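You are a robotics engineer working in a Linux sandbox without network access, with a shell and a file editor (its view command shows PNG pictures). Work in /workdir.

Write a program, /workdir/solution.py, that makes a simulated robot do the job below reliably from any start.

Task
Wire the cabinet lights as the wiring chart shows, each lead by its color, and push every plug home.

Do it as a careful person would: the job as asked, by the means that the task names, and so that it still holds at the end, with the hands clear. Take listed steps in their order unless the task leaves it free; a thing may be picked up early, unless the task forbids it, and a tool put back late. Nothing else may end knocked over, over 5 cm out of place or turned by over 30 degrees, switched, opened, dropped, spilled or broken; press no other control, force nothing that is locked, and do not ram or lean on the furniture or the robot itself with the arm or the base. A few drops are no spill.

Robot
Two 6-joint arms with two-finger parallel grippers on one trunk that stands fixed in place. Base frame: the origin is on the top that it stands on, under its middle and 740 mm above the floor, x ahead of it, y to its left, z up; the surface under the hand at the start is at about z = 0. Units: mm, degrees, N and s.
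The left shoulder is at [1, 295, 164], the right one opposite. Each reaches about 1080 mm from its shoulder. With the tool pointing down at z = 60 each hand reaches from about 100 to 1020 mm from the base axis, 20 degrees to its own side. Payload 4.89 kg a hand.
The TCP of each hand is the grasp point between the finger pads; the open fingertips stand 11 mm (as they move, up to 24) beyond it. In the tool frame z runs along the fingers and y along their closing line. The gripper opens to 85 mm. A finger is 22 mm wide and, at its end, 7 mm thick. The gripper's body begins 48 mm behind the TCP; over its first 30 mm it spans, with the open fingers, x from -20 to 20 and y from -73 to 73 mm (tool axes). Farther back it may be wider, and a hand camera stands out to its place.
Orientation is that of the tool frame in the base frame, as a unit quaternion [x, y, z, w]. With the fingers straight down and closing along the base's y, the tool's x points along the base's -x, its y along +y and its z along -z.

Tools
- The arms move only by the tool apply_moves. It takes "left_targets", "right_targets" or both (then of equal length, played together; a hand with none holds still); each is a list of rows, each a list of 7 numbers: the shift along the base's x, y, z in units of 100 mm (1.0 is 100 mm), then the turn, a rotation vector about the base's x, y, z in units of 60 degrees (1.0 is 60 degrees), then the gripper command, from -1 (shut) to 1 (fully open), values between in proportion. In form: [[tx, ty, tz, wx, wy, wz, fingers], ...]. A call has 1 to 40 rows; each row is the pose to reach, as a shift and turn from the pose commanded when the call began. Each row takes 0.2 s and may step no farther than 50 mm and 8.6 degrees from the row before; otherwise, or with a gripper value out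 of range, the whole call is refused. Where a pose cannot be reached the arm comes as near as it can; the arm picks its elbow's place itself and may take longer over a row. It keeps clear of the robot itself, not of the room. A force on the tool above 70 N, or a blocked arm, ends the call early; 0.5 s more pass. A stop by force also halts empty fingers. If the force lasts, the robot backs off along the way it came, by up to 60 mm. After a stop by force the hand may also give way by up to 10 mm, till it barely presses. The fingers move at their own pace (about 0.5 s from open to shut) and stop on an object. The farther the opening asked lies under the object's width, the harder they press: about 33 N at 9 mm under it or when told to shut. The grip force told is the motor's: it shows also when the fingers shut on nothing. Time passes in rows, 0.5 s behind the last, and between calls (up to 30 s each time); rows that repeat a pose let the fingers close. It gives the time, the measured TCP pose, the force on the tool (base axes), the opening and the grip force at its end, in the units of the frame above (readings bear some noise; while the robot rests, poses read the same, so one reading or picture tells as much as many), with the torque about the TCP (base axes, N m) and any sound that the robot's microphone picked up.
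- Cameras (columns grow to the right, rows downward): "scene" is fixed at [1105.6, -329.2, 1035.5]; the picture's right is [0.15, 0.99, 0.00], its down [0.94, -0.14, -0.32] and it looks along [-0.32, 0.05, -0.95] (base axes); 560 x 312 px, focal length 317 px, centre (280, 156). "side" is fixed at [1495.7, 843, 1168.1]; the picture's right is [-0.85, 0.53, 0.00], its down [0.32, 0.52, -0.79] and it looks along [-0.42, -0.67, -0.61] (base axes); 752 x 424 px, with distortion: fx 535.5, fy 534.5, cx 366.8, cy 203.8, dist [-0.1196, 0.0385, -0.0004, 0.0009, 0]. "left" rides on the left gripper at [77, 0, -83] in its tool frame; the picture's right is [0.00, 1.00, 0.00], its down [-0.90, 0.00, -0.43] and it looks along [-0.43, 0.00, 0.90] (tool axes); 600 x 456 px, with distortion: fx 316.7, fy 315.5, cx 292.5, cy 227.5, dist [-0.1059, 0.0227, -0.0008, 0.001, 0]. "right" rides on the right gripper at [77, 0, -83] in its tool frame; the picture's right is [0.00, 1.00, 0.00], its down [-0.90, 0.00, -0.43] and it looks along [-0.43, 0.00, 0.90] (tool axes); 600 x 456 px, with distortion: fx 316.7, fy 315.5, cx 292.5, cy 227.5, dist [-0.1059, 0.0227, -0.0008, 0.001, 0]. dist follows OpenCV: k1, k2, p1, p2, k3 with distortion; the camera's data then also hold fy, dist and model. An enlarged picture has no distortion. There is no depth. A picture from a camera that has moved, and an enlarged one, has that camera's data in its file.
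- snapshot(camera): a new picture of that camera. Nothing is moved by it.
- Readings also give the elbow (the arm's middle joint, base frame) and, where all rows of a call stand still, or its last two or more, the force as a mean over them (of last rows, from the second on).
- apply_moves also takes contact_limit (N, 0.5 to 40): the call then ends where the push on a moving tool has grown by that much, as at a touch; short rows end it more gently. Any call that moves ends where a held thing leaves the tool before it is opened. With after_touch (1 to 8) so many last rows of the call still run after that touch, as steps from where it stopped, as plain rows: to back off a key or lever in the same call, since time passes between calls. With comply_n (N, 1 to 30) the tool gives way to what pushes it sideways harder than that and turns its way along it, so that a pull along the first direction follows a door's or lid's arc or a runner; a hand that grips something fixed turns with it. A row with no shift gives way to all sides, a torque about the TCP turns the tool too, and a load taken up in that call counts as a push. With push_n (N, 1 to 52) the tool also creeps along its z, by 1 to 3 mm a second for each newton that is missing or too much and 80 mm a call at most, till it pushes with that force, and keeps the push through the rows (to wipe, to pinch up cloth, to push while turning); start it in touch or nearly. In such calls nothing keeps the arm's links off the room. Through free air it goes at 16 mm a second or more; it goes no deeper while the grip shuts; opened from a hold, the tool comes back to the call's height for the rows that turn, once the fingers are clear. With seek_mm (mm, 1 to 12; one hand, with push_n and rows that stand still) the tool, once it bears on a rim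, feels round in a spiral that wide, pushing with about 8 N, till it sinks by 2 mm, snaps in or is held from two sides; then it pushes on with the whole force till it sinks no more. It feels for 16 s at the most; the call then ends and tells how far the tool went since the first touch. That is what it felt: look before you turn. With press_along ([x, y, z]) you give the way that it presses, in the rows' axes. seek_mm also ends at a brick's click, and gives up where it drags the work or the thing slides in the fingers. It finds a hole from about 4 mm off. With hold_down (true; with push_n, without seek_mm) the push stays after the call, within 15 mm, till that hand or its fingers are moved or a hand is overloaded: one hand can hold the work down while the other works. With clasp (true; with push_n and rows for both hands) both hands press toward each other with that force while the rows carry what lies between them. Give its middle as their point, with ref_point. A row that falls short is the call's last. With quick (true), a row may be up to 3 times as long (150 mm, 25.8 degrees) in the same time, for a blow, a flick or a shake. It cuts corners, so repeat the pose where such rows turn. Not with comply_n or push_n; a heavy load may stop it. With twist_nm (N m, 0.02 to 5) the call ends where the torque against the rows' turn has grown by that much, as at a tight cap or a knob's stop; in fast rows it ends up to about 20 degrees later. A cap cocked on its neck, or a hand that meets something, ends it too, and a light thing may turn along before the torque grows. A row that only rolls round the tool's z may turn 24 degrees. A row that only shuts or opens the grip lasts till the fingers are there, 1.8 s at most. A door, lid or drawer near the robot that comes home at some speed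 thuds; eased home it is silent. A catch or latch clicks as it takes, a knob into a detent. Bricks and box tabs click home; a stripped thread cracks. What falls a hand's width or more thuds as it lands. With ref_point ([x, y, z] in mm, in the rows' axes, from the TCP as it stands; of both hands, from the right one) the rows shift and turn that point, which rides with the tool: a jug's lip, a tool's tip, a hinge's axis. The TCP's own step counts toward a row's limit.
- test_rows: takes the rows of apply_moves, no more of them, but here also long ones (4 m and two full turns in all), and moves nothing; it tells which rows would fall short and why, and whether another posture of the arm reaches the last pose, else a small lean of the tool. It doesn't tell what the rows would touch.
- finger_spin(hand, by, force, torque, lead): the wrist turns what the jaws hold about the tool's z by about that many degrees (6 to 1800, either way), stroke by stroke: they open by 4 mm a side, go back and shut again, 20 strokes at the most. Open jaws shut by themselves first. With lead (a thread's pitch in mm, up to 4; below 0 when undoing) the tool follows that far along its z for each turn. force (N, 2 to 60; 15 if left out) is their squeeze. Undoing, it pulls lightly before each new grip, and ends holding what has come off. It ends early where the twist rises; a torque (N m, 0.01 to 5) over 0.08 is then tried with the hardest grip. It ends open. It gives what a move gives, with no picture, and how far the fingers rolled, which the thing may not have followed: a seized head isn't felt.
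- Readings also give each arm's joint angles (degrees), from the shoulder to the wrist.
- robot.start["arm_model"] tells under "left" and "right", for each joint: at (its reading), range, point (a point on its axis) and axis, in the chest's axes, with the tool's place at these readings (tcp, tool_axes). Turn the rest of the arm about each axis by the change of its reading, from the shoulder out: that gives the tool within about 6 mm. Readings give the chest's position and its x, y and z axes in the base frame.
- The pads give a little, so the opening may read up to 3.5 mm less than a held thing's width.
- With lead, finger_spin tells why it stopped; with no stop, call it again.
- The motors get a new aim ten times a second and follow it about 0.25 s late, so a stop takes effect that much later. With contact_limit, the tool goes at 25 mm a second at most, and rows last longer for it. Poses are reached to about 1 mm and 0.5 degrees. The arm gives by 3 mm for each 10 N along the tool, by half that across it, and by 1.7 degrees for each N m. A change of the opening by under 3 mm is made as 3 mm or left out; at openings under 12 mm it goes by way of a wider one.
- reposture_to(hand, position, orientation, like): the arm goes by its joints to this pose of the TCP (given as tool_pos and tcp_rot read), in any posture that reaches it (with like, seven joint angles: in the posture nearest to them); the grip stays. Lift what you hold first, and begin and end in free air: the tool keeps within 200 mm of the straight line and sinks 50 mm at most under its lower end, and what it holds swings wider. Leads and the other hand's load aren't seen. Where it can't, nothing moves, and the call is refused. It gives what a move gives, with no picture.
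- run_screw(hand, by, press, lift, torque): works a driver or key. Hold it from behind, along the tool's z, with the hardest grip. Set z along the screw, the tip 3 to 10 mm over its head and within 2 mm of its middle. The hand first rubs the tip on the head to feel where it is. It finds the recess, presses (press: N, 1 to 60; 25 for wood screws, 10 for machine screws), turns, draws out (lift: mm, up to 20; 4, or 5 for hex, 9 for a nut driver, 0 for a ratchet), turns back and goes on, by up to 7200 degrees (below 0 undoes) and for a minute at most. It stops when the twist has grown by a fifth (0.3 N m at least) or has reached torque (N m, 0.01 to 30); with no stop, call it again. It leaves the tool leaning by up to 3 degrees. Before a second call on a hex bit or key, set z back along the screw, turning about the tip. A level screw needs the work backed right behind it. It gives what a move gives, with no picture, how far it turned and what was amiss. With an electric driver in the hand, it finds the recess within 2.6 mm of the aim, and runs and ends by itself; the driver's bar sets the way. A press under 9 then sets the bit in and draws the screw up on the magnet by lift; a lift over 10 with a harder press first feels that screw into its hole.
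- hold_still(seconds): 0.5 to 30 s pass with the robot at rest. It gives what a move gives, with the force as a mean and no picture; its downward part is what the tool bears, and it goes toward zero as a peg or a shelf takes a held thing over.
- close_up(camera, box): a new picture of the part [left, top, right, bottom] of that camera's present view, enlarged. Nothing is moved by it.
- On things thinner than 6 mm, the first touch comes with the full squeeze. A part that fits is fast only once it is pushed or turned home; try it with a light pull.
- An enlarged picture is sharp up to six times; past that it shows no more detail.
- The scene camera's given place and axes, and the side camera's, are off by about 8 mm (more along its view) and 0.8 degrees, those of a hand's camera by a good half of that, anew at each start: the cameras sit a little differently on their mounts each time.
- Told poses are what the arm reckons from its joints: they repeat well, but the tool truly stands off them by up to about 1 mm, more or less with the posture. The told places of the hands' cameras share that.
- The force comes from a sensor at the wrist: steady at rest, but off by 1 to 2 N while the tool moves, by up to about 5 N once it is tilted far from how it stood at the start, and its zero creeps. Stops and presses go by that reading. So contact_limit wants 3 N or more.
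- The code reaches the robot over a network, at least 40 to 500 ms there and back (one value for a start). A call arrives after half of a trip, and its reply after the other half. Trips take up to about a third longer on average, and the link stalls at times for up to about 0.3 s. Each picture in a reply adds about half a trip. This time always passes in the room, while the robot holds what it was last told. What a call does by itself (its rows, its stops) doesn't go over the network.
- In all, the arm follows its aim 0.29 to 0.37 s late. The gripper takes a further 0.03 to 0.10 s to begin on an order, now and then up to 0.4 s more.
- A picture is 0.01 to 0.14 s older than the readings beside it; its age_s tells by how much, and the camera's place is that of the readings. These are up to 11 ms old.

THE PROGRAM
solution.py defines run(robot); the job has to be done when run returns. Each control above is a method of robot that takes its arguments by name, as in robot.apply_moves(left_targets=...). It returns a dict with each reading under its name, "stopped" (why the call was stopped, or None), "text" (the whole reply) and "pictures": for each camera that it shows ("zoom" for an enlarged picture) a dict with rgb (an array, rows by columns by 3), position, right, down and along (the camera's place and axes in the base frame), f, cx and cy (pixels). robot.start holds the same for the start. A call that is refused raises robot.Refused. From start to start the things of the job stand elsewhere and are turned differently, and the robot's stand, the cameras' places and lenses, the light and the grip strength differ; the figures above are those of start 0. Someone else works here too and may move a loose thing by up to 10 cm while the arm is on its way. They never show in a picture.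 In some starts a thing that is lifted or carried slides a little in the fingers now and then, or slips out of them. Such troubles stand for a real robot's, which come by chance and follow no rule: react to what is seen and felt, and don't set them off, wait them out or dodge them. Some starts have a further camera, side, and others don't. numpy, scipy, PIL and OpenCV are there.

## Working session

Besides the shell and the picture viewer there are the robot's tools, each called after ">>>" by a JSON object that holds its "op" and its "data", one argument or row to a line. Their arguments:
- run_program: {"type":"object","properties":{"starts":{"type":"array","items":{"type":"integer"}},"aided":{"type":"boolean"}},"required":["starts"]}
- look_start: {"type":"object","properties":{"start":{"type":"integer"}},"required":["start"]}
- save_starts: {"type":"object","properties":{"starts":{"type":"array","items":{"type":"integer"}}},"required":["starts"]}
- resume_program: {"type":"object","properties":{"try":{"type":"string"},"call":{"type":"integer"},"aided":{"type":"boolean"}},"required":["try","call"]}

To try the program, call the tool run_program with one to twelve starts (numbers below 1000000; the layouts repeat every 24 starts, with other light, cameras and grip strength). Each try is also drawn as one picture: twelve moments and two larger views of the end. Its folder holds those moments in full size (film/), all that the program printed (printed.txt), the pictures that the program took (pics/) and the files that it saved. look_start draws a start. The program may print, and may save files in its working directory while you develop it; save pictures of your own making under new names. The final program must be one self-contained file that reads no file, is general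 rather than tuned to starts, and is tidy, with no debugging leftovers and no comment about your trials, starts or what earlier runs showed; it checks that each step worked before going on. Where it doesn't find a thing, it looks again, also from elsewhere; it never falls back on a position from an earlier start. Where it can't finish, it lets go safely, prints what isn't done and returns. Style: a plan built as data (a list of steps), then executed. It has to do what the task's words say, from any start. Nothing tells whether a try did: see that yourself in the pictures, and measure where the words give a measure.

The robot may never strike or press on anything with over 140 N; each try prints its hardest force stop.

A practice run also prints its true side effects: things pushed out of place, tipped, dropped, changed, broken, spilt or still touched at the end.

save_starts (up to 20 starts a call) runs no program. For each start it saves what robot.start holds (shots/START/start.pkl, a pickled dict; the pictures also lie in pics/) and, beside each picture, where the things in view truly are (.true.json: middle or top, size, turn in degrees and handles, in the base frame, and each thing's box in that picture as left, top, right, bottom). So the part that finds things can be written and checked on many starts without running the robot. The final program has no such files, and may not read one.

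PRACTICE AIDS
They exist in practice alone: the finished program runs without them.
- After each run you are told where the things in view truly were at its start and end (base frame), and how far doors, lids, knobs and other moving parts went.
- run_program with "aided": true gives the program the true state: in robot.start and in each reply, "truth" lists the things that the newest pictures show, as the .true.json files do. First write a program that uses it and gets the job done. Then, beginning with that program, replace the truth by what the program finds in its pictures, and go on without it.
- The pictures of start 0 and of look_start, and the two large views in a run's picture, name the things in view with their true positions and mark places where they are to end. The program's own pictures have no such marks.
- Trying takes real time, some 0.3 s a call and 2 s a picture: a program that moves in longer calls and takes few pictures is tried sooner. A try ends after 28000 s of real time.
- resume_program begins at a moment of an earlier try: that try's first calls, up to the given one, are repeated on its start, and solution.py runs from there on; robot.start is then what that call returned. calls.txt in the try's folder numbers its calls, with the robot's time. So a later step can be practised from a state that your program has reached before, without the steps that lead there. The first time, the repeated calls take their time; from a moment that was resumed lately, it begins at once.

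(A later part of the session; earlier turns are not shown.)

```bash
cd /workdir && cat src/g_grasp.py src/h_job.py
```

```text
# ---------------------------------------------------------------- choosing a grasp

@dataclass(frozen=True)
class Grasp:
    """How the hand takes a lying plug."""

    back: float = 3.0  # where it grips, behind the body's middle; far back it takes the boot or the cord
    yaw: float = 0.0
    pitch: float = 0.0
    roll: float = 0.0
    opening: float = 24.0
    entry: float = 0.0  # it comes down so far along the plug and slides in, which brushes a cord off it
    tips: float = 2.0  # the fingertips' height over the bench

    def hand(self, along=0.0):
        """The hand in the plug's frame."""
        pitch, roll = np.radians([self.pitch, self.roll])
        corner = FINGER_HALF * abs(np.sin(pitch)) + (self.opening / 2 + 7) * abs(np.sin(roll))
        height = FINGERTIP + (self.tips - HALF + corner) / (np.cos(pitch) * np.cos(roll))
        return Frame([self.back + along, 0, 0], self.yaw, self.pitch, self.roll) @ Frame(height * UP)


def finger_points(opening):
    """Points all over both fingers and their links, in the hand's frame."""
    thickness = ((-24, 7), (-18, 7), (-14, 13), (-2, 13), (10, 14), (18, 27), (26, 32), (36, 42), (48, 55))
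    return np.array([[x, side * (opening / 2 + y), z] for z, thick in thickness for y in np.linspace(0, thick, 4)
                     for x in np.linspace(-FINGER_HALF, FINGER_HALF, 5) for side in (1, -1)])


def clearance(hand, opening, boxes):
    points = hand.world(finger_points(opening))
    return min(box.distance(points).min() for box in boxes)


def can_insert(held):
    """Whether a plug that has this frame in the hand is gripped well and can go home ahead of the fingers."""
    yaw, pitch, roll = held.angles
    device = Box(Frame([-BODY, 0, -SOCKET_Z]), [-RAIL_DEPTH, -200, 0], [0, 200, RAIL_TOP])
    firm = held.origin[2] > -FINGERTIP - 2 and abs(held.inverse().world([0, 0, -19])[0]) < 11
    return firm and abs(yaw) < 5 and abs(pitch) < 20 and abs(roll) < 4 and clearance(held.inverse(), 2 * HALF, [device]) > 1.0


class Cords:
    """The cords that a view from above shows around a lying plug."""

    def __init__(self, view, plug):
        self.x, self.y = np.mgrid[-70:101, -30:31]
        flat, top = (plug.frame.world(np.stack([self.x, self.y, 0 * self.x + z], axis=-1)) for z in (-2, HALF))
        own = np.abs(self.y) < np.where(np.abs(self.x) < BODY + 4, HALF + 2.5, HALF)
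        self.beside = (view.sample(view.other_colors(None), flat) > 0.6) & ~own
        self.across = (view.sample(view.other_colors(plug.color), top) > 0.6) & (np.abs(self.y) < HALF)

    def between(self, front, rear):
        """The area of cord that lies across the plug's line in this stretch."""
        stretch = (self.x >= front) & (self.x <= rear)
        sides = [np.sum(self.beside & stretch & (side * self.y > 0) & (side * self.y < 14)) for side in (1, -1)]
        return np.sum(self.across & stretch) + min(sides)

    def underfoot(self, front, rear, opening):
        """The area of cord that the fingers would sweep over in this stretch."""
        return np.sum(self.beside & (self.x >= front) & (self.x <= rear) & (np.abs(self.y) < opening / 2 + 10))


def choose_grasp(plug, cords, bench, failed):
    """The plainest grasp that the arm reaches, that misses all obstacles and that differs from the failed ones."""
    yaw = 0.0 if abs(plug.frame.yaw) <= YAW_LIMIT else 180.0
    leans = [(pitch, 0) for pitch in (0, -8, 8, -16, 16, -24, 24)] + list(product((0, -12, 12), (-10, 10)))
    options, reach = [], FINGER_HALF + 2
    for (pitch, roll), back in product(leans, (3, 6, 12, -5, 27, 38)):
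        plain = Grasp(back, yaw, pitch, roll)
        if not bench.allows(plug.frame @ plain.hand()):
            continue
        cost = 0.3 * (abs(back - 3) + abs(pitch) + abs(roll)) + (0 if can_insert(plain.hand().inverse()) else 15)
        for entry, opening in product((0, 20, -20, 30, -30, 42, -42), (24, 19)):
            front, rear = back + min(entry, 0) - reach, back + max(entry, 0) + reach
            tips = 1.0 if back > BODY else 4.5 if cords.underfoot(front, rear, opening) > 4 else 2.0
            grasp = Grasp(back, yaw, pitch, roll, opening, entry, tips)
            tangle = min(cords.between(back + entry - reach, back + entry + reach), 60)
            repeats = sum(abs(back + entry - other.back - other.entry) < 10 for other in failed)
            options.append((cost + 0.1 * abs(entry) + 0.5 * (24 - opening) + 0.5 * tangle + 6 * repeats, grasp))
    options.sort(key=lambda option: option[0])
    boxes = bench.obstacles(plug)
    for margin, tolerance in ((2.5, 12), (0.8, np.inf)):
        for cost, grasp in options:
            if cost > options[0][0] + tolerance:
                break
            poses = [plug.frame @ grasp.hand(along) for along in {grasp.entry, grasp.entry / 2, 0}]
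            if all(clearance(pose, grasp.opening, boxes) > margin for pose in poses) and all(
                    bench.allows(pose.shifted(LIFT * UP)) for pose in poses):
                return grasp
    raise Trouble("there is no way to grip the plug")


# ---------------------------------------------------------------- the plan

@dataclass(frozen=True)
class Step:
    """Push a plug of this lead home in this socket."""

    color: str
    socket: int

    def __str__(self):
        return f"{self.color} lead into {SOCKETS[self.socket]}"


def build_plan(bench):
    """The steps, ordered so that no lead crosses itself and few plugs get buried under what is wired before them."""
    steps, spots, spans = [], [], []
    for color, sockets in bench.wiring.items():
        ends = bench.sockets[sockets]
        plugs = bench.lead(color)
        lying = [bench.rail.local(plug.frame.origin)[:2] for plug in plugs] if plugs else [(150, v) for v in ends]
        first, second = (0, 1) if ends.sum() < lying[0][1] + lying[1][1] else (1, 0)
        steps += [Step(color, sockets[first]), Step(color, sockets[second])]
        spots += [lying[first], lying[second]]
        spans += [sorted([ends[first], lying[second][1]]), ends]

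    def buries(early, late):
        u, v = spots[late]
        below = ramp(-u, -130, -50) * np.exp(-((v - bench.sockets[steps[early].socket]) / 32) ** 2)
        return 3 * below + 0.3 * (early // 2 != late // 2 and spans[early][0] < v < spans[early][1])

    costs = np.array([[buries(early, late) for late in range(len(steps))] for early in range(len(steps))])

    def cost(order):
        return np.triu(costs[np.ix_(order, order)], 1).sum() + 0.2 * np.count_nonzero(np.diff(np.array(order) // 2))

    orders = (order for order in permutations(range(len(steps)))
              if all(order.index(k) < order.index(k + 1) for k in range(0, len(steps), 2)))
    return [steps[k] for k in min(orders, key=cost)]


# ---------------------------------------------------------------- carrying it out

class Job:
    """Carries out steps with the right hand."""

    def __init__(self, robot):
        self.arm = Arm(robot, "right")
        self.bench = Bench(robot, self.arm)
        self.held = None  # while the hand holds a plug, its frame in the hand
        self.grasp, self.failed = None, {}

    def execute(self, plan):
        """Do the steps, look the work over and go back to whatever isn't done. Gives the steps left."""
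        left = plan
        for _ in range(ROUNDS):
            for step in left:
                for _ in range(TRIES):
                    if self.attempt(self.wire, step):
                        break
            left = self.inspect(plan)
            if not left:
                break
        return left

    def attempt(self, action, step):
        try:
            note("=====", action.__name__, step)  #DEBUG
            action(step)
            return True
        except Trouble as trouble:
            print(f"{step}: {trouble}")
            note("TROUBLE", trouble)  #DEBUG
            self.let_go(step)
            return False

    def inspect(self, plan):
        """Look at all seated plugs and push any that stands out once more. Gives the steps that aren't done."""
        gaps = self.bench.gaps()
        for step in plan:
            if step.socket not in gaps:
                continue
            if gaps[step.socket] is None:
                print(f"{step}: the plug has come out")
                del self.bench.seated[step.socket]
            elif gaps[step.socket] > 1.6:
                self.attempt(lambda step: self.push_again(step, gaps[step.socket]), step)
        return [step for step in plan if step.socket not in self.bench.seated]

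    def wire(self, step):
        plug, view = self.find(step)
        self.pick(step, plug, Cords(view, plug))
        if not can_insert(self.held):
            raise Trouble("the plug has to be gripped anew, in a better place")
        self.carry(self.bench.seat(step.socket, READY))
        self.measure(step)
        self.push_home(step)

    def find(self, step):
        """Look closely at the plug for this step. Gives the plug and the view."""
        bench = self.bench
        for _ in range(4):
            bench.scan([step.color])
            plugs = bench.lead(step.color) or [plug for plug in bench.loose if plug.color == step.color][:1]
            if not plugs:
                break
            plug = plugs[0 if step.socket == bench.wiring[step.color][0] else -1]
            above = bench.rail.inverse() @ plug.frame
            yaw = above.yaw if abs(above.yaw) <= YAW_LIMIT else wrap(above.yaw + 180)
            place = Frame(above.origin, yaw).world([-35, 0, 210])
            view = bench.look([max(place[0], min(above.origin[0], 10)), *place[1:]], yaw)
            for seen in bench.note_plugs(view):
                if seen.color == step.color and seen.distance(plug) < 25:
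                    return seen, view
            bench.loose = [other for other in bench.loose if other is not plug]
        raise Trouble("the plug isn't found")

    def pick(self, step, plug, cords):
        arm, failed = self.arm, self.failed.setdefault(step, [])
        self.grasp = grasp = choose_grasp(plug, cords, self.bench, failed)
        note(grasp, "plug", self.bench.rail.local(plug.frame.origin), plug.frame.yaw)  #DEBUG
        failed.append(grasp)
        entry, pose = plug.frame @ grasp.hand(grasp.entry), plug.frame @ grasp.hand()
        if not arm.travel(entry.shifted(LIFT * UP), opening=grasp.opening):
            raise Trouble("the hand didn't get over the plug")
        if not arm.move(entry, contact_limit=5):
            landed = arm.pose.origin[2] - entry.origin[2]
            if landed > 3.0:
                raise Trouble("the fingers met something on the way down")
            pose = pose.shifted((max(landed, 0) + 0.7) * UP)
            arm.move(Frame(entry.origin, rotation=entry.rotation).shifted((max(landed, 0) + 0.7) * UP))
        if grasp.entry and not arm.move(pose, contact_limit=5):
            raise Trouble("the fingers met something beside the plug")
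        arm.grip(0)
        low, high = (2 * HALF - 1.6, 2 * HALF + 1.3) if grasp.back < BODY else (1.0, 10.0)
        if not low < arm.opening < high:
            raise Trouble(f"the fingers shut to {arm.opening:.1f} mm")
        failed.pop()
        self.held = pose.inverse() @ plug.frame
        self.bench.loose = [other for other in self.bench.loose if other is not plug]
        if grasp.back > BODY or cords.between(-BODY - PIN - 3, grasp.back + max(grasp.entry, 0) + FINGER_HALF) > 10:
            self.tow(self.bench.within_reach(pose.shifted(plug.frame.axes @ [30, 0, 2])))

    def tow(self, *poses):
        """Move with the plug in the hand, heedful of its cord."""
        arrived = self.arm.travel(*poses, contact_limit=7)
        if self.arm.opening < (2 * HALF - 3 if self.grasp.back < BODY else 1.0):
            self.held = None
            raise Trouble("the plug slipped out")
        if not arrived:
            raise Trouble("the lead is caught")

    def carry(self, goal):
        """Bring the held plug to a frame, on a lane in front of the rail."""
        rail, hand = self.bench.rail, self.held.inverse()
        start, end = rail.inverse() @ self.arm.aim @ self.held, rail.inverse() @ goal
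        (u, v, _), (goal_u, goal_v, _) = start.origin, end.origin
        path = [Frame([u, v, CARRY_Z], rotation=start.rotation)]
        if u < LANE:
            path.append(Frame([LANE, v, CARRY_Z], rotation=start.rotation))
        path += [Frame([max(goal_u, LANE), goal_v, CARRY_Z], rotation=end.rotation)]
        self.tow(*[self.bench.within_reach(rail @ frame @ hand) for frame in path], goal @ hand)

    def measure(self, step):
        """See how the plug sits in the fingers."""
        hand, held = self.arm.pose, self.held
        view = self.bench.picture(IN_HAND_BOX)
        pads = [Box(hand, [-FINGER_HALF, min(ys), -FINGERTIP], [FINGER_HALF, max(ys), 20])
                for ys in ((HALF - 0.7, 22), (0.7 - HALF, -22))]
        boxes = pads + self.bench.fixtures()
        level = fit_plug(view, step.color, lambda x: hand @ held @ Frame([*x, 0]), [0, 0], boxes)
        slid = fit_plug(view, step.color, lambda x: level.frame @ Frame(x[:3], pitch=3 * x[3]), [0, 0, 0.1, 0.1], boxes)
        plug = slid if slid.match > level.match + 0.025 else level
        measured = hand.inverse() @ plug.frame
        note_held(self, view, hand, held, plug, level, slid)  #DEBUG
        if plug.match < 0.7 or not can_insert(measured):
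            raise Trouble("the plug has shifted in the fingers")
        self.held = measured

    def hand_at(self, step, out):
        return self.bench.seat(step.socket, out) @ self.held.inverse()

    def gap(self, step):
        """How far the held plug stands out from home."""
        return self.bench.seat(step.socket).local(self.arm.pose.world(self.held.origin))[0]

    def push_home(self, step):
        """Lead the pin into the socket, feeling for the hole if it meets the rim, and seat the plug."""
        arm = self.arm
        arm.move(self.hand_at(step, PIN + 5), self.hand_at(step, 3.5), contact_limit=28)
        if self.gap(step) > PIN - 2.2:
            note("seek", self.gap(step))  #DEBUG
            arm.move(self.hand_at(step, self.gap(step)))
            arm.move(rest=2, push_n=10, seek_mm=6, press_along=(-self.bench.rail.axes[:, 0]).tolist())
            arm.aim = arm.pose
            if self.gap(step) > PIN - 2.2:
                raise Trouble("the pin didn't find the socket")
            self.held = arm.pose.inverse() @ self.bench.seat(step.socket, self.gap(step))
        self.press(step)

    def press(self, step):
        """Push the plug, whose pin is in its socket, until it snaps home; then leave it."""
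        arm, snapped = self.arm, "snap" in self.arm.heard
        for depth in (6, 9):
            arm.move(self.hand_at(step, -depth), contact_limit=35)
            snapped = snapped or "snap" in arm.heard
            note("pressed", depth, round(self.gap(step), 2), snapped)  #DEBUG
            if snapped:
                break
        if self.gap(step) > (3.0 if snapped else 1.2) or arm.opening < 2 * HALF - 3:
            raise Trouble("the plug didn't go home")
        self.bench.seated[step.socket] = step.color
        arm.move(self.hand_at(step, self.gap(step) - 0.5))
        self.release()

    def push_again(self, step, gap):
        """Grip a plug that stands out of its socket and seat it."""
        self.grasp = Grasp(back=4, opening=22)
        pose = self.bench.seat(step.socket, gap) @ self.grasp.hand()
        self.arm.travel(pose.shifted(40 * UP), opening=self.grasp.opening)
        if not self.arm.move(pose, contact_limit=5):
            raise Trouble("the fingers met something on the way down")
        self.arm.grip(0)
        self.held = self.grasp.hand().inverse()
        del self.bench.seated[step.socket]
        self.press(step)

    def release(self):
        """Open the fingers a little and rise clear of everything."""
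        self.arm.grip(22)
        self.held = None
        pose = self.arm.pose
        up = pose.shifted(max(CLEAR_Z - pose.origin[2], 0) * UP)
        self.arm.travel(pose.shifted(min(25, up.origin[2] - pose.origin[2]) * UP), self.bench.within_reach(up))

    def let_go(self, step):
        """Lay a held plug down where it is easy to take again, and take the hand away."""
        if self.held is not None and self.arm.opening > 1.0:
            if self.gap(step) < READY - 3 and self.arm.pose.world(self.held.origin)[2] > SOCKET_Z - 10:
                self.arm.move(self.arm.pose.shifted(self.bench.rail.axes[:, 0] * READY), contact_limit=20)
            try:
                self.carry(self.free_spot(step).shifted(12 * UP))
            except Trouble as trouble:
                print(f"{step}: {trouble}")
        if self.held is not None:
            down = self.grasp.hand().origin[2] + HALF + 0.5 - self.arm.aim.origin[2]
            self.arm.move(self.arm.aim.shifted(down * UP), contact_limit=4)
            self.bench.loose.append(Plug(step.color, self.arm.pose @ self.held, 0.9))
        self.release()

    def free_spot(self, step):
        """A frame on the bench for the held plug: in easy reach, clear of other plugs, pin toward the rail."""
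        bench, hand = self.bench, self.grasp.hand()
        now = bench.rail.inverse() @ self.arm.pose @ self.held
        heading = now.yaw if self.grasp.yaw else 0.0
        heading = np.sign(heading) * (185 - YAW_LIMIT)
        taken = [plug.frame.world([x, 0, 0]) for plug in bench.loose for x in (-20, 0, 30, 60)]
        taken += [bench.seat(socket, out).origin for socket in bench.seated for out in (0, 30, 60, 90)]
        spots = [bench.rail @ Frame([u, v, HALF], heading) for u in (65, 90, 115) for v in now.origin[1] + np.arange(-120, 121, 15)
                 if bench.sockets[0] < v < bench.sockets[-1] + 100]

        def cost(spot):
            room = min([np.linalg.norm((spot.origin - point)[:2]) for point in taken] + [55])
            ways = np.linalg.norm(spot.origin - [bench.rail.world(now.origin), bench.seat(step.socket).origin], axis=1)
            return 0.1 * ways.sum() - room

        for spot in sorted(spots, key=cost):
            if bench.allows((spot @ hand).shifted(LIFT * UP)) and bench.allows((spot @ Grasp().hand()).shifted(LIFT * UP)):
                return spot
        raise Trouble("there is no free spot for the plug")


def clear_the_way(robot, arm):
    """Raise both hands over all that stands on the bench, and draw the left one back to its own side."""
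    left = Arm(robot, "left")
    parked = Frame((left.shoulder + [340, -160, 0]) * [1, 1, 0] + (SAFE_Z + 60) * UP)
    left.travel(left.aim.shifted(max(parked.origin[2] - left.aim.origin[2], 0) * UP), parked)
    arm.travel(arm.aim.shifted(max(SAFE_Z - arm.aim.origin[2], 0) * UP))


def run(robot):
    begin(robot)  #DEBUG
    job = Job(robot)
    try:
        clear_the_way(robot, job.arm)
        job.bench.survey()
        job.bench.scan(COLORS)
        plan = build_plan(job.bench)
        print("Plan:", "; ".join(map(str, plan)))
        left = job.execute(plan)
        print("Not done: " + "; ".join(map(str, left)) if left else "All plugs are home.")
    except (Trouble, robot.Refused) as trouble:
        print(f"The wiring isn't finished: {trouble}")
        if job.held is not None:
            job.release()
    finish(job)  #DEBUG
```

```bash
cd /workdir && cat src/f_bench.py src/e_plug.py dev/dbg.py
```

```text
# ---------------------------------------------------------------- what is known of the bench

class Bench:
    """Looks around with the hand's camera and keeps what it has found."""

    def __init__(self, robot, arm):
        self.robot, self.arm, self.mount = robot, arm, np.zeros(6)
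        self.rail = self.sockets = self.chart = self.wiring = self.palette = None
        self.loose = []  # the plugs last seen lying on the bench
        self.seated = {}  # socket: the color of the plug in it

    def allows(self, pose):
        """Whether the arm reaches this pose and stays clear of the chart."""
        spheres = self.arm.spheres(pose)
        if spheres is None:
            return False
        return self.chart is None or bool(np.all(self.chart.distance(spheres[:, :3]) > spheres[:, 3] + 8))

    def within_reach(self, pose):
        """The pose, drawn toward the shoulder as far as is needed."""
        inward = (self.arm.shoulder - pose.origin) * [1, 1, 0]
        for shift in range(0, 250, 10):
            nearer = pose.shifted(inward * shift / np.linalg.norm(inward))
            if self.allows(nearer):
                return nearer
        raise Trouble("a pose is out of reach")

    def picture(self, box=None):
        if box is None:
            view = View(self.robot.snapshot(camera=self.arm.side)["pictures"][self.arm.side], self.mount)
        else:
            view = View(self.robot.close_up(camera=self.arm.side, box=box)["pictures"]["zoom"], self.mount)
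        return self.palette.paint(view) if self.palette else view

    def look(self, place, yaw=0.0, pitch=0.0):
        """Take a picture with the camera at, or near, this place in the rail's frame."""
        self.arm.travel(self.within_reach(self.rail @ Frame(place, yaw, pitch) @ Frame(-CAMERA_IN_HAND)), opening=FULLY_OPEN)
        return self.picture()

    def survey(self):
        """Find the rail, calibrate the camera on its labels, read the chart and measure the sockets."""
        views = [self.find_rail(), self.look([-120, 30, 430], pitch=30), self.look([-40, 0, 230])]
        self.calibrate(views)
        self.palette = Palette(views[0], self.rail)
        self.find_wiring(self.palette.paint(views[1]))
        self.find_sockets(views)

    def find_rail(self):
        for ahead, left in ((620, -20), (580, 200), (580, -240), (760, -20), (480, -20)):
            spot = (self.arm.shoulder + [ahead, left, 0]) * [1, 1, 0]
            self.arm.travel(Frame(spot + SAFE_Z * UP), opening=FULLY_OPEN)
            view = self.picture()
            score, self.rail = match_labels(view, Frame(spot + [20, 0, 0]), (200, 300), np.arange(-24, 25, 2))
            note("rail", score, self.rail.origin, self.rail.yaw)  #DEBUG
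            if score > 0.6:
                return view
        raise Trouble("the rail isn't found")

    def calibrate(self, views, sockets=(), holes=()):
        """Fit the camera's mount and the rail to the labels in these views, and to any holes. Gives the sockets."""
        labelled = []
        for view in views:
            score, rail = match_labels(view, self.rail, (25, 25), (-2, 0, 2))
            edges = label_edges(view, rail, 3) if score > 0.55 else None
            labelled += [(view, edges)] if edges else []
        if not labelled:
            raise Trouble("the dimmer's labels can't be made out")
        self.mount, self.rail, sockets, misfit = adjust(self.mount, self.rail, sockets, labelled, holes)
        note("adjusted", self.mount, self.rail.origin, round(self.rail.yaw, 2), sockets, round(misfit, 2), len(labelled))  #DEBUG
        if misfit > 0.8:
            raise Trouble("the views of the rail don't agree")
        for view in views:
            view.remount(self.mount)
        return sockets

    def find_wiring(self, view):
        reading = read_chart(view, self.rail)
        for place in ([-120, -60, 450], [-120, 120, 450], [-60, 30, 480], [-170, 30, 480]):
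            reading = reading or read_chart(self.look(place, pitch=30), self.rail)
        if reading is None:
            raise Trouble("the chart can't be read")
        self.wiring, top = reading
        length = CHART_TOP / np.cos(np.radians(CHART_LEAN))
        self.chart = Box(top @ Frame(CHART_TOP * UP, pitch=-CHART_LEAN), [-4, -CHART_HALF, -length], [0, CHART_HALF, 0])
        note("chart", self.wiring, top.origin, top.yaw)  #DEBUG

    def find_sockets(self, views):
        """Look back at the socket faces, from more places if not all holes show."""
        sides = []
        for places in (([120, -40, 200], [120, 110, 200], [120, 350, 175]),
                       ([110, -110, 170], [110, 40, 170], [110, 230, 170], [110, 400, 170])):
            sides += [self.look(place, yaw=-140, pitch=-20) for place in places]
            self.calibrate(views + sides)
            holes = [find_holes(view, self.rail) for view in sides]
            sockets = group_holes(sides, holes, self.rail)
            note("holes", [len(h) for h in holes], sockets)  #DEBUG
            if len(sockets) == len(SOCKETS) and np.abs(sockets[1:5] - (np.arange(4) - 1.5) * LABEL_PITCH).max() < 5:
                self.sockets = self.calibrate(views + sides, sockets, list(zip(sides, holes)))
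                return
        raise Trouble("not all sockets are found")

    def seat(self, socket, out=0.0):
        """The frame of a plug that stands so far out from its home in this socket."""
        return self.rail @ Frame([BODY + out, self.sockets[socket], SOCKET_Z])

    def fixtures(self):
        """Boxes around the rail's plate, its devices and the chart."""
        first, last = self.sockets[0], self.sockets[-1]
        return [Box(self.rail, [-RAIL_DEPTH, first - PLATE_END, 0], [-2, last + PLATE_END, PLATE_TOP]),
                Box(self.rail, [-RAIL_DEPTH, first - DEVICE_END, 0], [0, last + DEVICE_END, RAIL_TOP]), self.chart]

    def obstacles(self, target):
        """Boxes, down to the bench, around all that the fingers must miss on their way to a plug."""
        frames = [plug.frame for plug in self.loose if 10 < plug.distance(target) < 150] + [self.seat(s) for s in self.seated]
        parts = ((-BODY - PIN, -BODY, 3), (-BODY, BODY, HALF), (BODY, BODY + BOOT, 4))
        return self.fixtures() + [Box(frame, [front, -half, -frame.origin[2]], [rear, half, half])
                                  for frame in frames for front, rear, half in parts]

    def note_plugs(self, view):
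        """Bring the list of loose plugs up to date with a view."""
        seated = [Box(self.seat(s), [-BODY, -HALF - 2, -HALF], [BODY + BOOT, HALF + 2, HALF]) for s in self.seated]
        found = find_plugs(view, self.rail, self.fixtures() + seated)

        def outdated(plug):
            plain = view.shows(plug.frame.origin, 60) and view.project(plug.frame.origin)[1] < 0.55 * view.size[1]
            return plain or any(other.color == plug.color and plug.distance(other) < 20 for other in found)

        self.loose = found + [plug for plug in self.loose if not outdated(plug)]
        note_plugs(self, found)  #DEBUG
        return found

    def lead(self, color):
        """The best finds for the loose plugs of a lead, in order along the rail; None unless all are there."""
        count = 2 - list(self.seated.values()).count(color)
        plugs = sorted((plug for plug in self.loose if plug.color == color and plug.match > 0.7), key=lambda plug: -plug.match)
        return sorted(plugs[:count], key=lambda plug: self.rail.local(plug.frame.origin)[1]) if len(plugs) >= count else None

    def scan(self, colors):
        """Look from one place after another until the loose plugs of these colors are found."""
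        first, last, here = self.sockets[0], self.sockets[-1], self.rail.local(self.arm.pose.origin)[1]
        rounds = ([(-30, first + 120, 380), (-50, last + 40, 380)],
                  [(50, v, 280) for v in np.linspace(first - 40, last + 120, 4)],
                  [(-130, last + 170, 340), (-60, first - 120, 340)],
                  [(-10, v, 230) for v in np.linspace(first - 20, last + 150, 6)])
        for places in rounds:
            for place in sorted(places, key=lambda place: abs(place[1] - here)):
                if all(self.lead(color) is not None for color in colors):
                    return
                self.note_plugs(self.look(place))

    def gaps(self):
        """How far each seated plug stands out from home, as seen from above; None where it is gone."""
        gaps = {}
        for group in np.split(np.arange(len(SOCKETS)), [5]):
            view = self.look([25, self.sockets[group[[0, -1]]].mean(), 200])
            for socket in set(group.tolist()) & set(self.seated):
                home = self.seat(socket)
                plug = fit_plug(view, self.seated[socket], lambda x: home @ Frame([x[0], x[1], 0]), [0, 0.1], self.fixtures())
                out, aside, _ = home.local(plug.frame.origin)
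                note("inspect", socket, round(out, 2), round(aside, 2), round(plug.match, 2))  #DEBUG
                gaps[socket] = out if plug.match > 0.62 and abs(aside) < 3 and out < PIN + 2 else None
        return gaps


# ---------------------------------------------------------------- plugs in pictures

def ring(x, radius):
    angles = np.arange(12) * np.pi / 6
    return np.stack([np.full(12, x), radius * np.cos(angles), radius * np.sin(angles)], axis=1)


def octagon(x, half):
    return np.array([[x, a * y, b * z] for y, z in ((half, half - 2), (half - 2, half)) for a in (1, -1) for b in (1, -1)])


BODY_SHAPE = np.vstack([octagon(-BODY, HALF - 1.5), octagon(2 - BODY, HALF), octagon(BODY - 2, HALF), octagon(BODY, HALF - 1.5)])
BOOT_SHAPE = np.vstack([ring(BODY, 4.0), ring(BODY + BOOT, 2.9)])
CORD_SHAPE = np.vstack([ring(BODY + BOOT, 1.75), ring(BODY + BOOT + 6, 1.75)])
PIN_SHAPE = np.vstack([ring(-BODY, 2.75), ring(2.5 - BODY - PIN, 2.75), ring(-BODY - PIN, 1.6)])


@dataclass
class Plug:
    color: str
    frame: Frame
    match: float

    def distance(self, other):
        return float(np.linalg.norm(self.frame.origin - other.frame.origin))


def cover(view, points, pixels, soft):
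    """How far these pixels lie in the outline of a convex thing, 0 to 1, over an edge so many pixels soft."""
    corners = view.project(points)
    corners = corners[cv2.convexHull(corners.astype(np.float32), returnPoints=False)[:, 0]]
    sides = np.roll(corners, -1, axis=0) - corners
    normals = sides[:, ::-1] * [1, -1] / (np.linalg.norm(sides, axis=1, keepdims=True) + 1e-9)
    outside = (pixels @ normals.T - np.sum(corners * normals, axis=1)).max(axis=1)
    return np.clip(0.5 - outside / soft, 0, 1)


def outline(view, frame, pixels, soft):
    """The colored part of a plug at this frame, as the view would show it."""
    body, boot, cord, pin = (cover(view, frame.world(shape), pixels, soft)
                             for shape in (BODY_SHAPE, BOOT_SHAPE, CORD_SHAPE, PIN_SHAPE))
    colored = np.maximum(body, np.maximum(boot, cord))
    return colored * (1 - pin) if frame.local(view.place)[0] < -BODY else colored


def fit_plug(view, color, frame_at, stiffness, boxes):
    """Fit the parameters of frame_at, each held to zero by its stiffness, to what these boxes leave in sight."""
    stiffness, numbers, plug = np.array(stiffness, float), np.zeros(len(stiffness)), None
    scale = view.focal[0] / np.linalg.norm(frame_at(numbers).origin - view.place)
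    others = view.other_colors(color)
    for soft in (5.0, max(0.8, 2.0 / scale)):
        frame, stride = frame_at(numbers), max(1, int(0.4 * scale))
        side = HALF + 2.0 + soft
        around = Box(frame, [-BODY - PIN - 2, -side, -HALF], [BODY + BOOT + 4, side, HALF]).corners
        corners = view.project(around)
        low = np.clip(corners.min(axis=0), 0, view.size).astype(int)
        high = np.clip(corners.max(axis=0), 0, view.size).astype(int)
        pixels = np.mgrid[low[0]:high[0]:stride, low[1]:high[1]:stride].reshape(2, -1).T
        weight = cover(view, around, pixels, 1.0) * (1 - others[pixels[:, 1], pixels[:, 0]])
        pixels, weight = pixels[weight > 0.3], weight[weight > 0.3]
        if len(pixels) >= 100:
            spots = view.hit(view.rays(pixels), frame.origin, frame.axes[:, 2])
            in_sight = ~np.any([box.hides(view.place, spots) for box in boxes], axis=0)
            pixels, weight = pixels[in_sight], weight[in_sight]
        if len(pixels) < 100:
            return Plug(color, frame, 0.0)
        seen = cv2.GaussianBlur(view.colors[color], (0, 0), 0.28 * soft * scale)[pixels[:, 1], pixels[:, 0]]

        def misfit(x):
            return np.concatenate([weight * (outline(view, frame_at(x), pixels, soft * scale) - seen),
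                                   np.repeat(stiffness * x, 25) * scale / stride / 5])

        numbers = least_squares(misfit, numbers, loss="soft_l1", f_scale=0.3, method="dogbox",
                                xtol=1e-3, ftol=1e-3, max_nfev=20).x
        drawn = weight * outline(view, frame_at(numbers), pixels, soft * scale)
        match = np.minimum(drawn, weight * seen).sum() / (np.maximum(drawn, weight * seen).sum() + 1e-6)
        in_view = drawn.sum() * (stride / scale) ** 2 / (4 * BODY * HALF)
        plug = Plug(color, frame_at(numbers), float(match * min(1.0, 0.6 + in_view)))
    return plug


def plug_patterns():
    """Top views of a plug at every 15 degrees: positive on it, negative around it."""
    x, y = np.mgrid[-32:33, -32:33]
    for yaw in range(0, 360, 15):
        along, across, _ = np.moveaxis(Frame([0, 0, 0], yaw).local(np.stack([x, y, 0 * x], axis=-1)), -1, 0)
        body = (np.abs(along) <= BODY) & (np.abs(across) <= HALF)
        tail = (along > BODY) & (along < 32) & (np.abs(across) <= 2.5)
        near = ((np.abs(along) <= BODY + 4) & (np.abs(across) <= HALF + 4)) | ((along > 0) & (np.abs(across) <= 7))
        around = (np.abs(along) < 28) & (np.abs(across) < 17) & ~near
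        yield yaw, ((body | tail) / np.sum(body | tail) - around / np.sum(around)).astype(np.float32)


def find_plugs(view, rail, boxes):
    """The plugs that lie on the bench in this view; boxes are the known things that may hide some of it."""
    points = grid(rail.world([-200, -380, HALF]), rail.axes[:, 1], rail.axes[:, 0], 1060, 480)
    patterns, plugs = list(plug_patterns()), []
    for color in COLORS:
        flat = view.sample(view.colors[color], points)
        blobs = cv2.GaussianBlur(flat, (0, 0), 5)
        seeds = (blobs > 0.42) & (blobs == cv2.dilate(blobs, np.ones((9, 9), np.uint8))) & (cv2.blur(flat, (41, 41)) < 0.62)
        padded = cv2.copyMakeBorder(flat, *[44] * 4, cv2.BORDER_CONSTANT)
        for row, column in zip(*np.nonzero(seeds)):
            spot = points[row, column]
            if any(box.hides(view.place, spot) for box in boxes) or any(
                    plug.color == color and np.all(np.abs(plug.frame.local(spot)) < [BODY + 3, HALF + 3, 9]) for plug in plugs):
                continue
            patch = padded[row:row + 89, column:column + 89]
            score, (right, down), yaw = max((*cv2.minMaxLoc(cv2.matchTemplate(patch, pattern, cv2.TM_CCORR))[1::2], yaw)
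                                            for yaw, pattern in patterns)
            if score < 0.45:
                continue
            guesses = [Frame(spot + rail.axes @ [down - 12, right - 12, 0], rail.yaw + yaw + turn) for turn in (0, 180)]
            plug = max((fit_plug(view, color, lambda x: guess @ Frame([x[0], x[1], 0], 3 * x[2]), [0, 0, 0], boxes)
                        for guess in guesses), key=lambda fitted: fitted.match)
            whole = view.shows(plug.frame.world([[-BODY, 0, 0], [BODY + BOOT, 0, 0]]), 3)
            if whole and plug.match > 0.62 and all(plug.distance(other) > 10 for other in plugs):
                plugs.append(plug)
    return plugs

# DEBUG helpers
import pickle, time
LOG = {"truth": [], "n": 0}
np.set_printoptions(suppress=True, precision=2, linewidth=200)


def note(*args):
    with open("log.txt", "a") as f:
        print(*args, file=f)


def begin(robot):
    for name in ("snapshot", "close_up", "apply_moves"):
        def wrapped(_f=getattr(robot, name), _name=name, **kw):
            r = _f(**kw)
            LOG["n"] += 1
            if _name != "apply_moves":
                LOG["truth"] = r.get("truth") or []
                note("  picture call", LOG["n"], _name)
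            return r
        setattr(robot, name, wrapped)


def log_move(a, goal, options):
    r = a.reply
    note("  #%d t" % LOG["n"], r["time_s"], a.side[0], "pos", a.pose.origin, a.pose.angles.round(1), "err", (a.pose.origin - goal.origin).round(1), "F", a.force, "open", a.opening,
         "j4", a.reading("joint angles")[3], {k: v for k, v in options.items() if k != "press_along"} or "", a.heard, ("STOP " + r["stopped"][:110]) if r["stopped"] else "")


def true_plug(color, frame):
    return min([t for t in LOG["truth"] if t["name"] == color + " plug"], key=lambda t: np.linalg.norm(frame.origin - t["centre"]), default=None)


def note_plugs(bench, found):
    out = []
    for p in found:
        t = true_plug(p.color, p.frame)
        e = "" if t is None else " e%s/%.0f" % (p.frame.local(t["centre"]).round(1), wrap(t["yaw"] - 90 - p.frame.yaw))
        out.append("%s%s/%.0f m%.2f%s" % (p.color[0], bench.rail.local(p.frame.origin)[:2].round(), p.frame.yaw, p.match, e))
    note("  plugs:", " | ".join(out))


def note_held(job, view, hand, held, plug, level, slid):
    t = true_plug(plug.color, plug.frame)
    d = (hand @ held).inverse() @ plug.frame
    note("  held: nominal", held.origin, "shift", d.origin, "pitch %.1f match %.3f/%.3f" % (d.angles[1], level.match, slid.match), "true", "" if t is None else (hand @ held).local(t["centre"]))
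    pickle.dump((view.rgb.astype(np.uint8), {k: v for k, v in view.__dict__.items() if k not in ("rgb", "grey", "colors")}, hand.origin, hand.rotation.as_quat(), held.origin, held.rotation.as_quat(), plug.color, t, job.bench.palette.__dict__),
                open("held_%03d.pkl" % LOG["n"], "wb"))
    pix = np.mgrid[0:view.size[0], 0:view.size[1]].reshape(2, -1).T
    drawn = outline(view, plug.frame, pix, 1.0).reshape(view.size).T
    im = np.hstack([view.rgb, np.repeat(view.colors[plug.color][..., None] * 255, 3, 2)]).astype(np.uint8).copy()
    cs, _ = cv2.findContours((drawn > 0.5).astype(np.uint8), cv2.RETR_LIST, cv2.CHAIN_APPROX_NONE)
    cv2.drawContours(im, cs, -1, (255, 0, 255), 1)
    cv2.drawContours(im, cs, -1, (255, 0, 255), 1, offset=(int(view.size[0]), 0))
    cv2.imwrite("held_%03d.jpg" % LOG["n"], im[:, :, ::-1])


def finish(job):
    note("end", job.arm.reply["time_s"])
    print("time", job.arm.reply["time_s"], "calls", LOG["n"])
```

```bash
cd /workdir && cat src/c_rail.py src/d_color.py; ls runs; nproc
```

```text
# ---------------------------------------------------------------- the rail and its sockets

def match_labels(view, around, reach, yaws):
    """Find the dimmer's row of four dark labels near a guess of the rail. Gives (score, rail)."""
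    inner = np.log(cv2.GaussianBlur(view.grey, (0, 0), 0.7) + 10)
    pattern = np.ones((34, 158), np.float32)
    for k in range(4):
        pattern[4:30, 8 + 38 * k:36 + 38 * k] = 0
    best = (-1.0, around)
    for yaw in yaws:
        frame = Frame(around.origin, around.yaw + yaw)
        corner = frame.world([LABEL_U - 16.5 - reach[0], -78.5 - reach[1], RAIL_TOP])
        points = grid(corner, frame.axes[:, 1], frame.axes[:, 0], 158 + 2 * reach[1], 34 + 2 * reach[0])
        flat = cv2.morphologyEx(view.sample(inner, points, 4.0), cv2.MORPH_OPEN, np.ones((1, 7), np.uint8))
        scores = cv2.matchTemplate(flat, pattern, cv2.TM_CCOEFF_NORMED)
        scores *= cv2.matchTemplate(flat, pattern, cv2.TM_CCOEFF) > 0.08 * pattern.size
        _, score, _, (column, row) = cv2.minMaxLoc(scores)
        if score > best[0]:
            best = (score, Frame(frame.world([row - reach[0], column - reach[1], 0]), frame.yaw))
    return best


def label_edges(view, rail, reach):
    """Points on the labels' edges: their rays, the axis across each edge and its place on that axis."""
    pixels, axes, places = [], [], []
    offsets = np.arange(-reach, reach + 0.01, 0.1)
    for k in range(4):
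        middle = np.array([LABEL_U, (k - 1.5) * LABEL_PITCH, RAIL_TOP])
        for axis, sign in ((0, 1), (0, -1), (1, 1), (1, -1)):
            for along in (-9, -3, 3, 9):
                points = np.tile(middle, (len(offsets), 1))
                points[:, 1 - axis] += along
                points[:, axis] += sign * (LABEL_HALF[axis] + offsets)
                line = view.project(rail.world(points))
                profile = map_coordinates(view.grey, line[:, ::-1].T, order=1, cval=np.nan)
                slope = gaussian_filter1d(profile, 5, order=1, mode="nearest")
                peak = int(np.argmax(slope))
                if np.isnan(profile).any() or not 3 < peak < len(offsets) - 4:
                    continue
                if profile[peak:].max() > 1.5 * profile[:peak].min() + 10:
                    pixels.append(line[peak])
                    axes.append(axis)
                    places.append(middle[axis] + sign * LABEL_HALF[axis])
    if len(pixels) < 16:
        return None
    return view.rays(pixels), np.array(axes), np.array(places)


def find_holes(view, rail):
    """Rays to the dark round holes that show in the plane of the socket faces."""
    pitch = 0.5
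    points = grid(rail.world([0, -320, SOCKET_Z + 14]), rail.axes[:, 1] * pitch, -UP * pitch, 1640, 57)
    face = view.sample(view.grey, points)
    radius = np.hypot(*np.mgrid[-13:14, -13:14]) * pitch
    disc = (radius > SOCKET_RADIUS).astype(np.float32)
    scores = cv2.matchTemplate(cv2.copyMakeBorder(face, *[13] * 4, cv2.BORDER_REPLICATE), disc, cv2.TM_CCOEFF_NORMED)
    peaks = (scores > 0.72) & (scores == cv2.dilate(scores, np.ones((21, 21), np.uint8)))
    holes = []
    for row, column in zip(*np.nonzero(peaks[13:-13, 13:-13])):
        patch = face[row:row + 27, column:column + 27]
        rim, core = patch[(radius > 5) & (radius < 6.6)], patch[radius < 2].mean()
        if core < 0.7 * np.percentile(rim, 5) and np.median(rim) - core > 10:
            weight = np.clip(np.median(rim) * 0.8 - patch, 0, None) * (radius < 5)
            holes.append(np.tensordot(weight, points[row:row + 27, column:column + 27], 2) / weight.sum())
    return view.rays(view.project(holes)) if holes else np.zeros((0, 3))


def on_face(view, rays, rail):
    return rail.local(view.hit(rays, rail.origin, rail.axes[:, 0]))


def group_holes(views, holes, rail):
    """Sort the holes of all views into sockets. Gives the sockets' v, in order."""
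    found = [on_face(view, rays, rail) for view, rays in zip(views, holes)]
    along = np.sort([v for _, v, z in np.vstack(found) if abs(z - SOCKET_Z) < 4])
    groups = np.split(along, np.nonzero(np.diff(along) > 10)[0] + 1)
    return np.array([np.median(group) for group in groups if len(group)])


def adjust(mount, rail, sockets, edge_sets, hole_sets):
    """Fit the camera's mount, the rail and its sockets to all that was seen. Also gives the misfit."""
    matched = []
    for view, rays in hole_sets:
        seen = on_face(view, rays, rail)
        gaps = np.hypot(seen[:, 1:2] - sockets, seen[:, 2:3] - SOCKET_Z)
        near = gaps.min(axis=1) < 5
        matched.append((view, rays[near], gaps.argmin(axis=1)[near]))

    def misfit(x):
        trial, parts = Frame([x[6], x[7], 0], x[8]), [x[:3] / 30, x[3:6] / 3]
        for view, (rays, axes, places) in edge_sets:
            view.remount(x[:6])
            seen = trial.local(view.hit(rays, RAIL_TOP * UP, UP))
            parts.append((seen[np.arange(len(axes)), axes] - places) * 150 / (view.place[2] - RAIL_TOP))
        for view, rays, index in matched:
            view.remount(x[:6])
            seen = on_face(view, rays, trial)
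            parts += [2 * (seen[:, 1] - x[9:][index]), 2 * (seen[:, 2] - SOCKET_Z)]
        return np.concatenate(parts)

    fit = least_squares(misfit, [*mount, *rail.origin[:2], rail.yaw, *sockets], loss="cauchy", f_scale=0.7)
    return fit.x[:6], Frame([*fit.x[6:8], 0], fit.x[8]), fit.x[9:], float(np.median(np.abs(fit.fun)))


# ---------------------------------------------------------------- colors and the chart

class Palette:
    """Tells the leads' colors apart under the present light, with the dimmer's top as white."""

    def __init__(self, view, rail):
        top = view.sample(view.rgb, grid(rail.world([-62, -70, RAIL_TOP]), rail.axes[:, 1], rail.axes[:, 0], 140, 25))
        top = top.reshape(-1, 3)
        white = np.median(top[top.sum(axis=1) >= np.median(top.sum(axis=1))], axis=0)
        self.gain = (white.mean() / white).astype(np.float32)
        bench = view.sample(view.rgb, grid(rail.world([30, -150, 0]), rail.axes[:, 1], rail.axes[:, 0], 400, 100))
        self.bench_yellow = float(np.median(self.scores(bench)["yellow"]))

    def scores(self, rgb):
        red, green, blue = cv2.split(rgb * self.gain)
        scale = np.maximum(np.maximum(red, green), blue) + 20
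        return {"red": np.minimum(red - 2 * green + blue, red - blue) / scale,
                "yellow": (np.minimum(green, 3 * red - 2 * green) - blue) / scale,
                "blue": (blue - np.maximum(red, green)) / scale,
                "green": (green - np.maximum(red, blue)) / scale}

    def paint(self, view):
        """Give the view a soft mask, 0 to 1, for each color."""
        scores = self.scores(cv2.GaussianBlur(view.rgb, (0, 0), 0.6))
        limits = {"red": (0.08, 0.28), "yellow": (self.bench_yellow + 0.09, self.bench_yellow + 0.21),
                  "blue": (0.06, 0.24), "green": (0.03, 0.21)}
        view.colors = {color: ramp(scores[color], *limits[color]) for color in COLORS}
        return view


def read_chart(view, rail):
    """Follow the chart's colored lines. Gives ({color: its two sockets}, the chart's frame), or None."""
    ways = {}
    for color, mask in view.colors.items():
        ink = (mask > 0.35).astype(np.uint8)
        patches = cv2.dilate(cv2.morphologyEx(ink, cv2.MORPH_OPEN, np.ones((8, 14), np.uint8)), np.ones((9, 9), np.uint8))
        _, pieces, sizes, _ = cv2.connectedComponentsWithStats(ink & (1 - patches))
        long_enough = np.maximum(sizes[:, cv2.CC_STAT_WIDTH], sizes[:, cv2.CC_STAT_HEIGHT]) >= 15
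        rows, columns = np.nonzero((pieces > 0) & long_enough[pieces])
        if len(rows) < 30:
            return None
        rays = view.rays(np.stack([columns, rows], axis=1))
        behind = rail.local(view.hit(rays, PLATE_TOP * UP, UP))[:, 0] < -RAIL_DEPTH - 25
        ways[color] = rays[behind]
    if min(len(rays) for rays in ways.values()) < 30:
        return None

    # The lines run level, so they line up best when seen along the board; their tops give its place.
    level = view.hit(np.vstack(list(ways.values())), TERMINAL_Z * UP, UP)
    yaws = rail.yaw + np.arange(-35, 35.1, 0.5)
    depths = [Frame([0, 0, 0], yaw).local(level)[:, 0] for yaw in yaws]
    best = int(np.argmax([np.sum(np.bincount(((depth - depth.min()) / 2).astype(int)) ** 2.0) for depth in depths]))
    slope = np.tan(np.radians(CHART_LEAN))
    across = Frame([0, 0, 0], yaws[best])
    top_edge = np.percentile(depths[best], 1) - (CHART_TOP - TERMINAL_Z) * slope
    ends = []
    for color, rays in ways.items():
        ink = across.local(view.hit(rays, across.world([top_edge, 0, CHART_TOP]), across.world([1, 0, slope])))
        ink = ink[ink[:, 2] > TERMINAL_Z - 58]
        stubs = np.sort(ink[ink[:, 2] > TERMINAL_Z - 9, 1])
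        stubs = [group for group in np.split(stubs, np.nonzero(np.diff(stubs) > 8)[0] + 1) if len(group) > 3]
        if len(stubs) != 2 or np.abs(np.percentile(ink[:, 1], [2, 98]) - [s.mean() for s in stubs]).max() > 8:
            return None
        ends += [(stub.mean(), color) for stub in stubs]
    ends.sort()
    wiring = {color: [index for index, end in enumerate(ends) if end[1] == color] for color in COLORS}
    return wiring, Frame(across.world([top_edge, (ends[0][0] + ends[-1][0]) / 2, 0]), yaws[best])

003_start0
004_start0
005_start0
006_start0
007_start0
008_start13
008_start15
008_start22
008_start4
008_start6
008_start9
009_start0
010_start0
011_start10
011_start15
011_start2
011_start22
011_start23
011_start4
011_start6
011_start9
2
```

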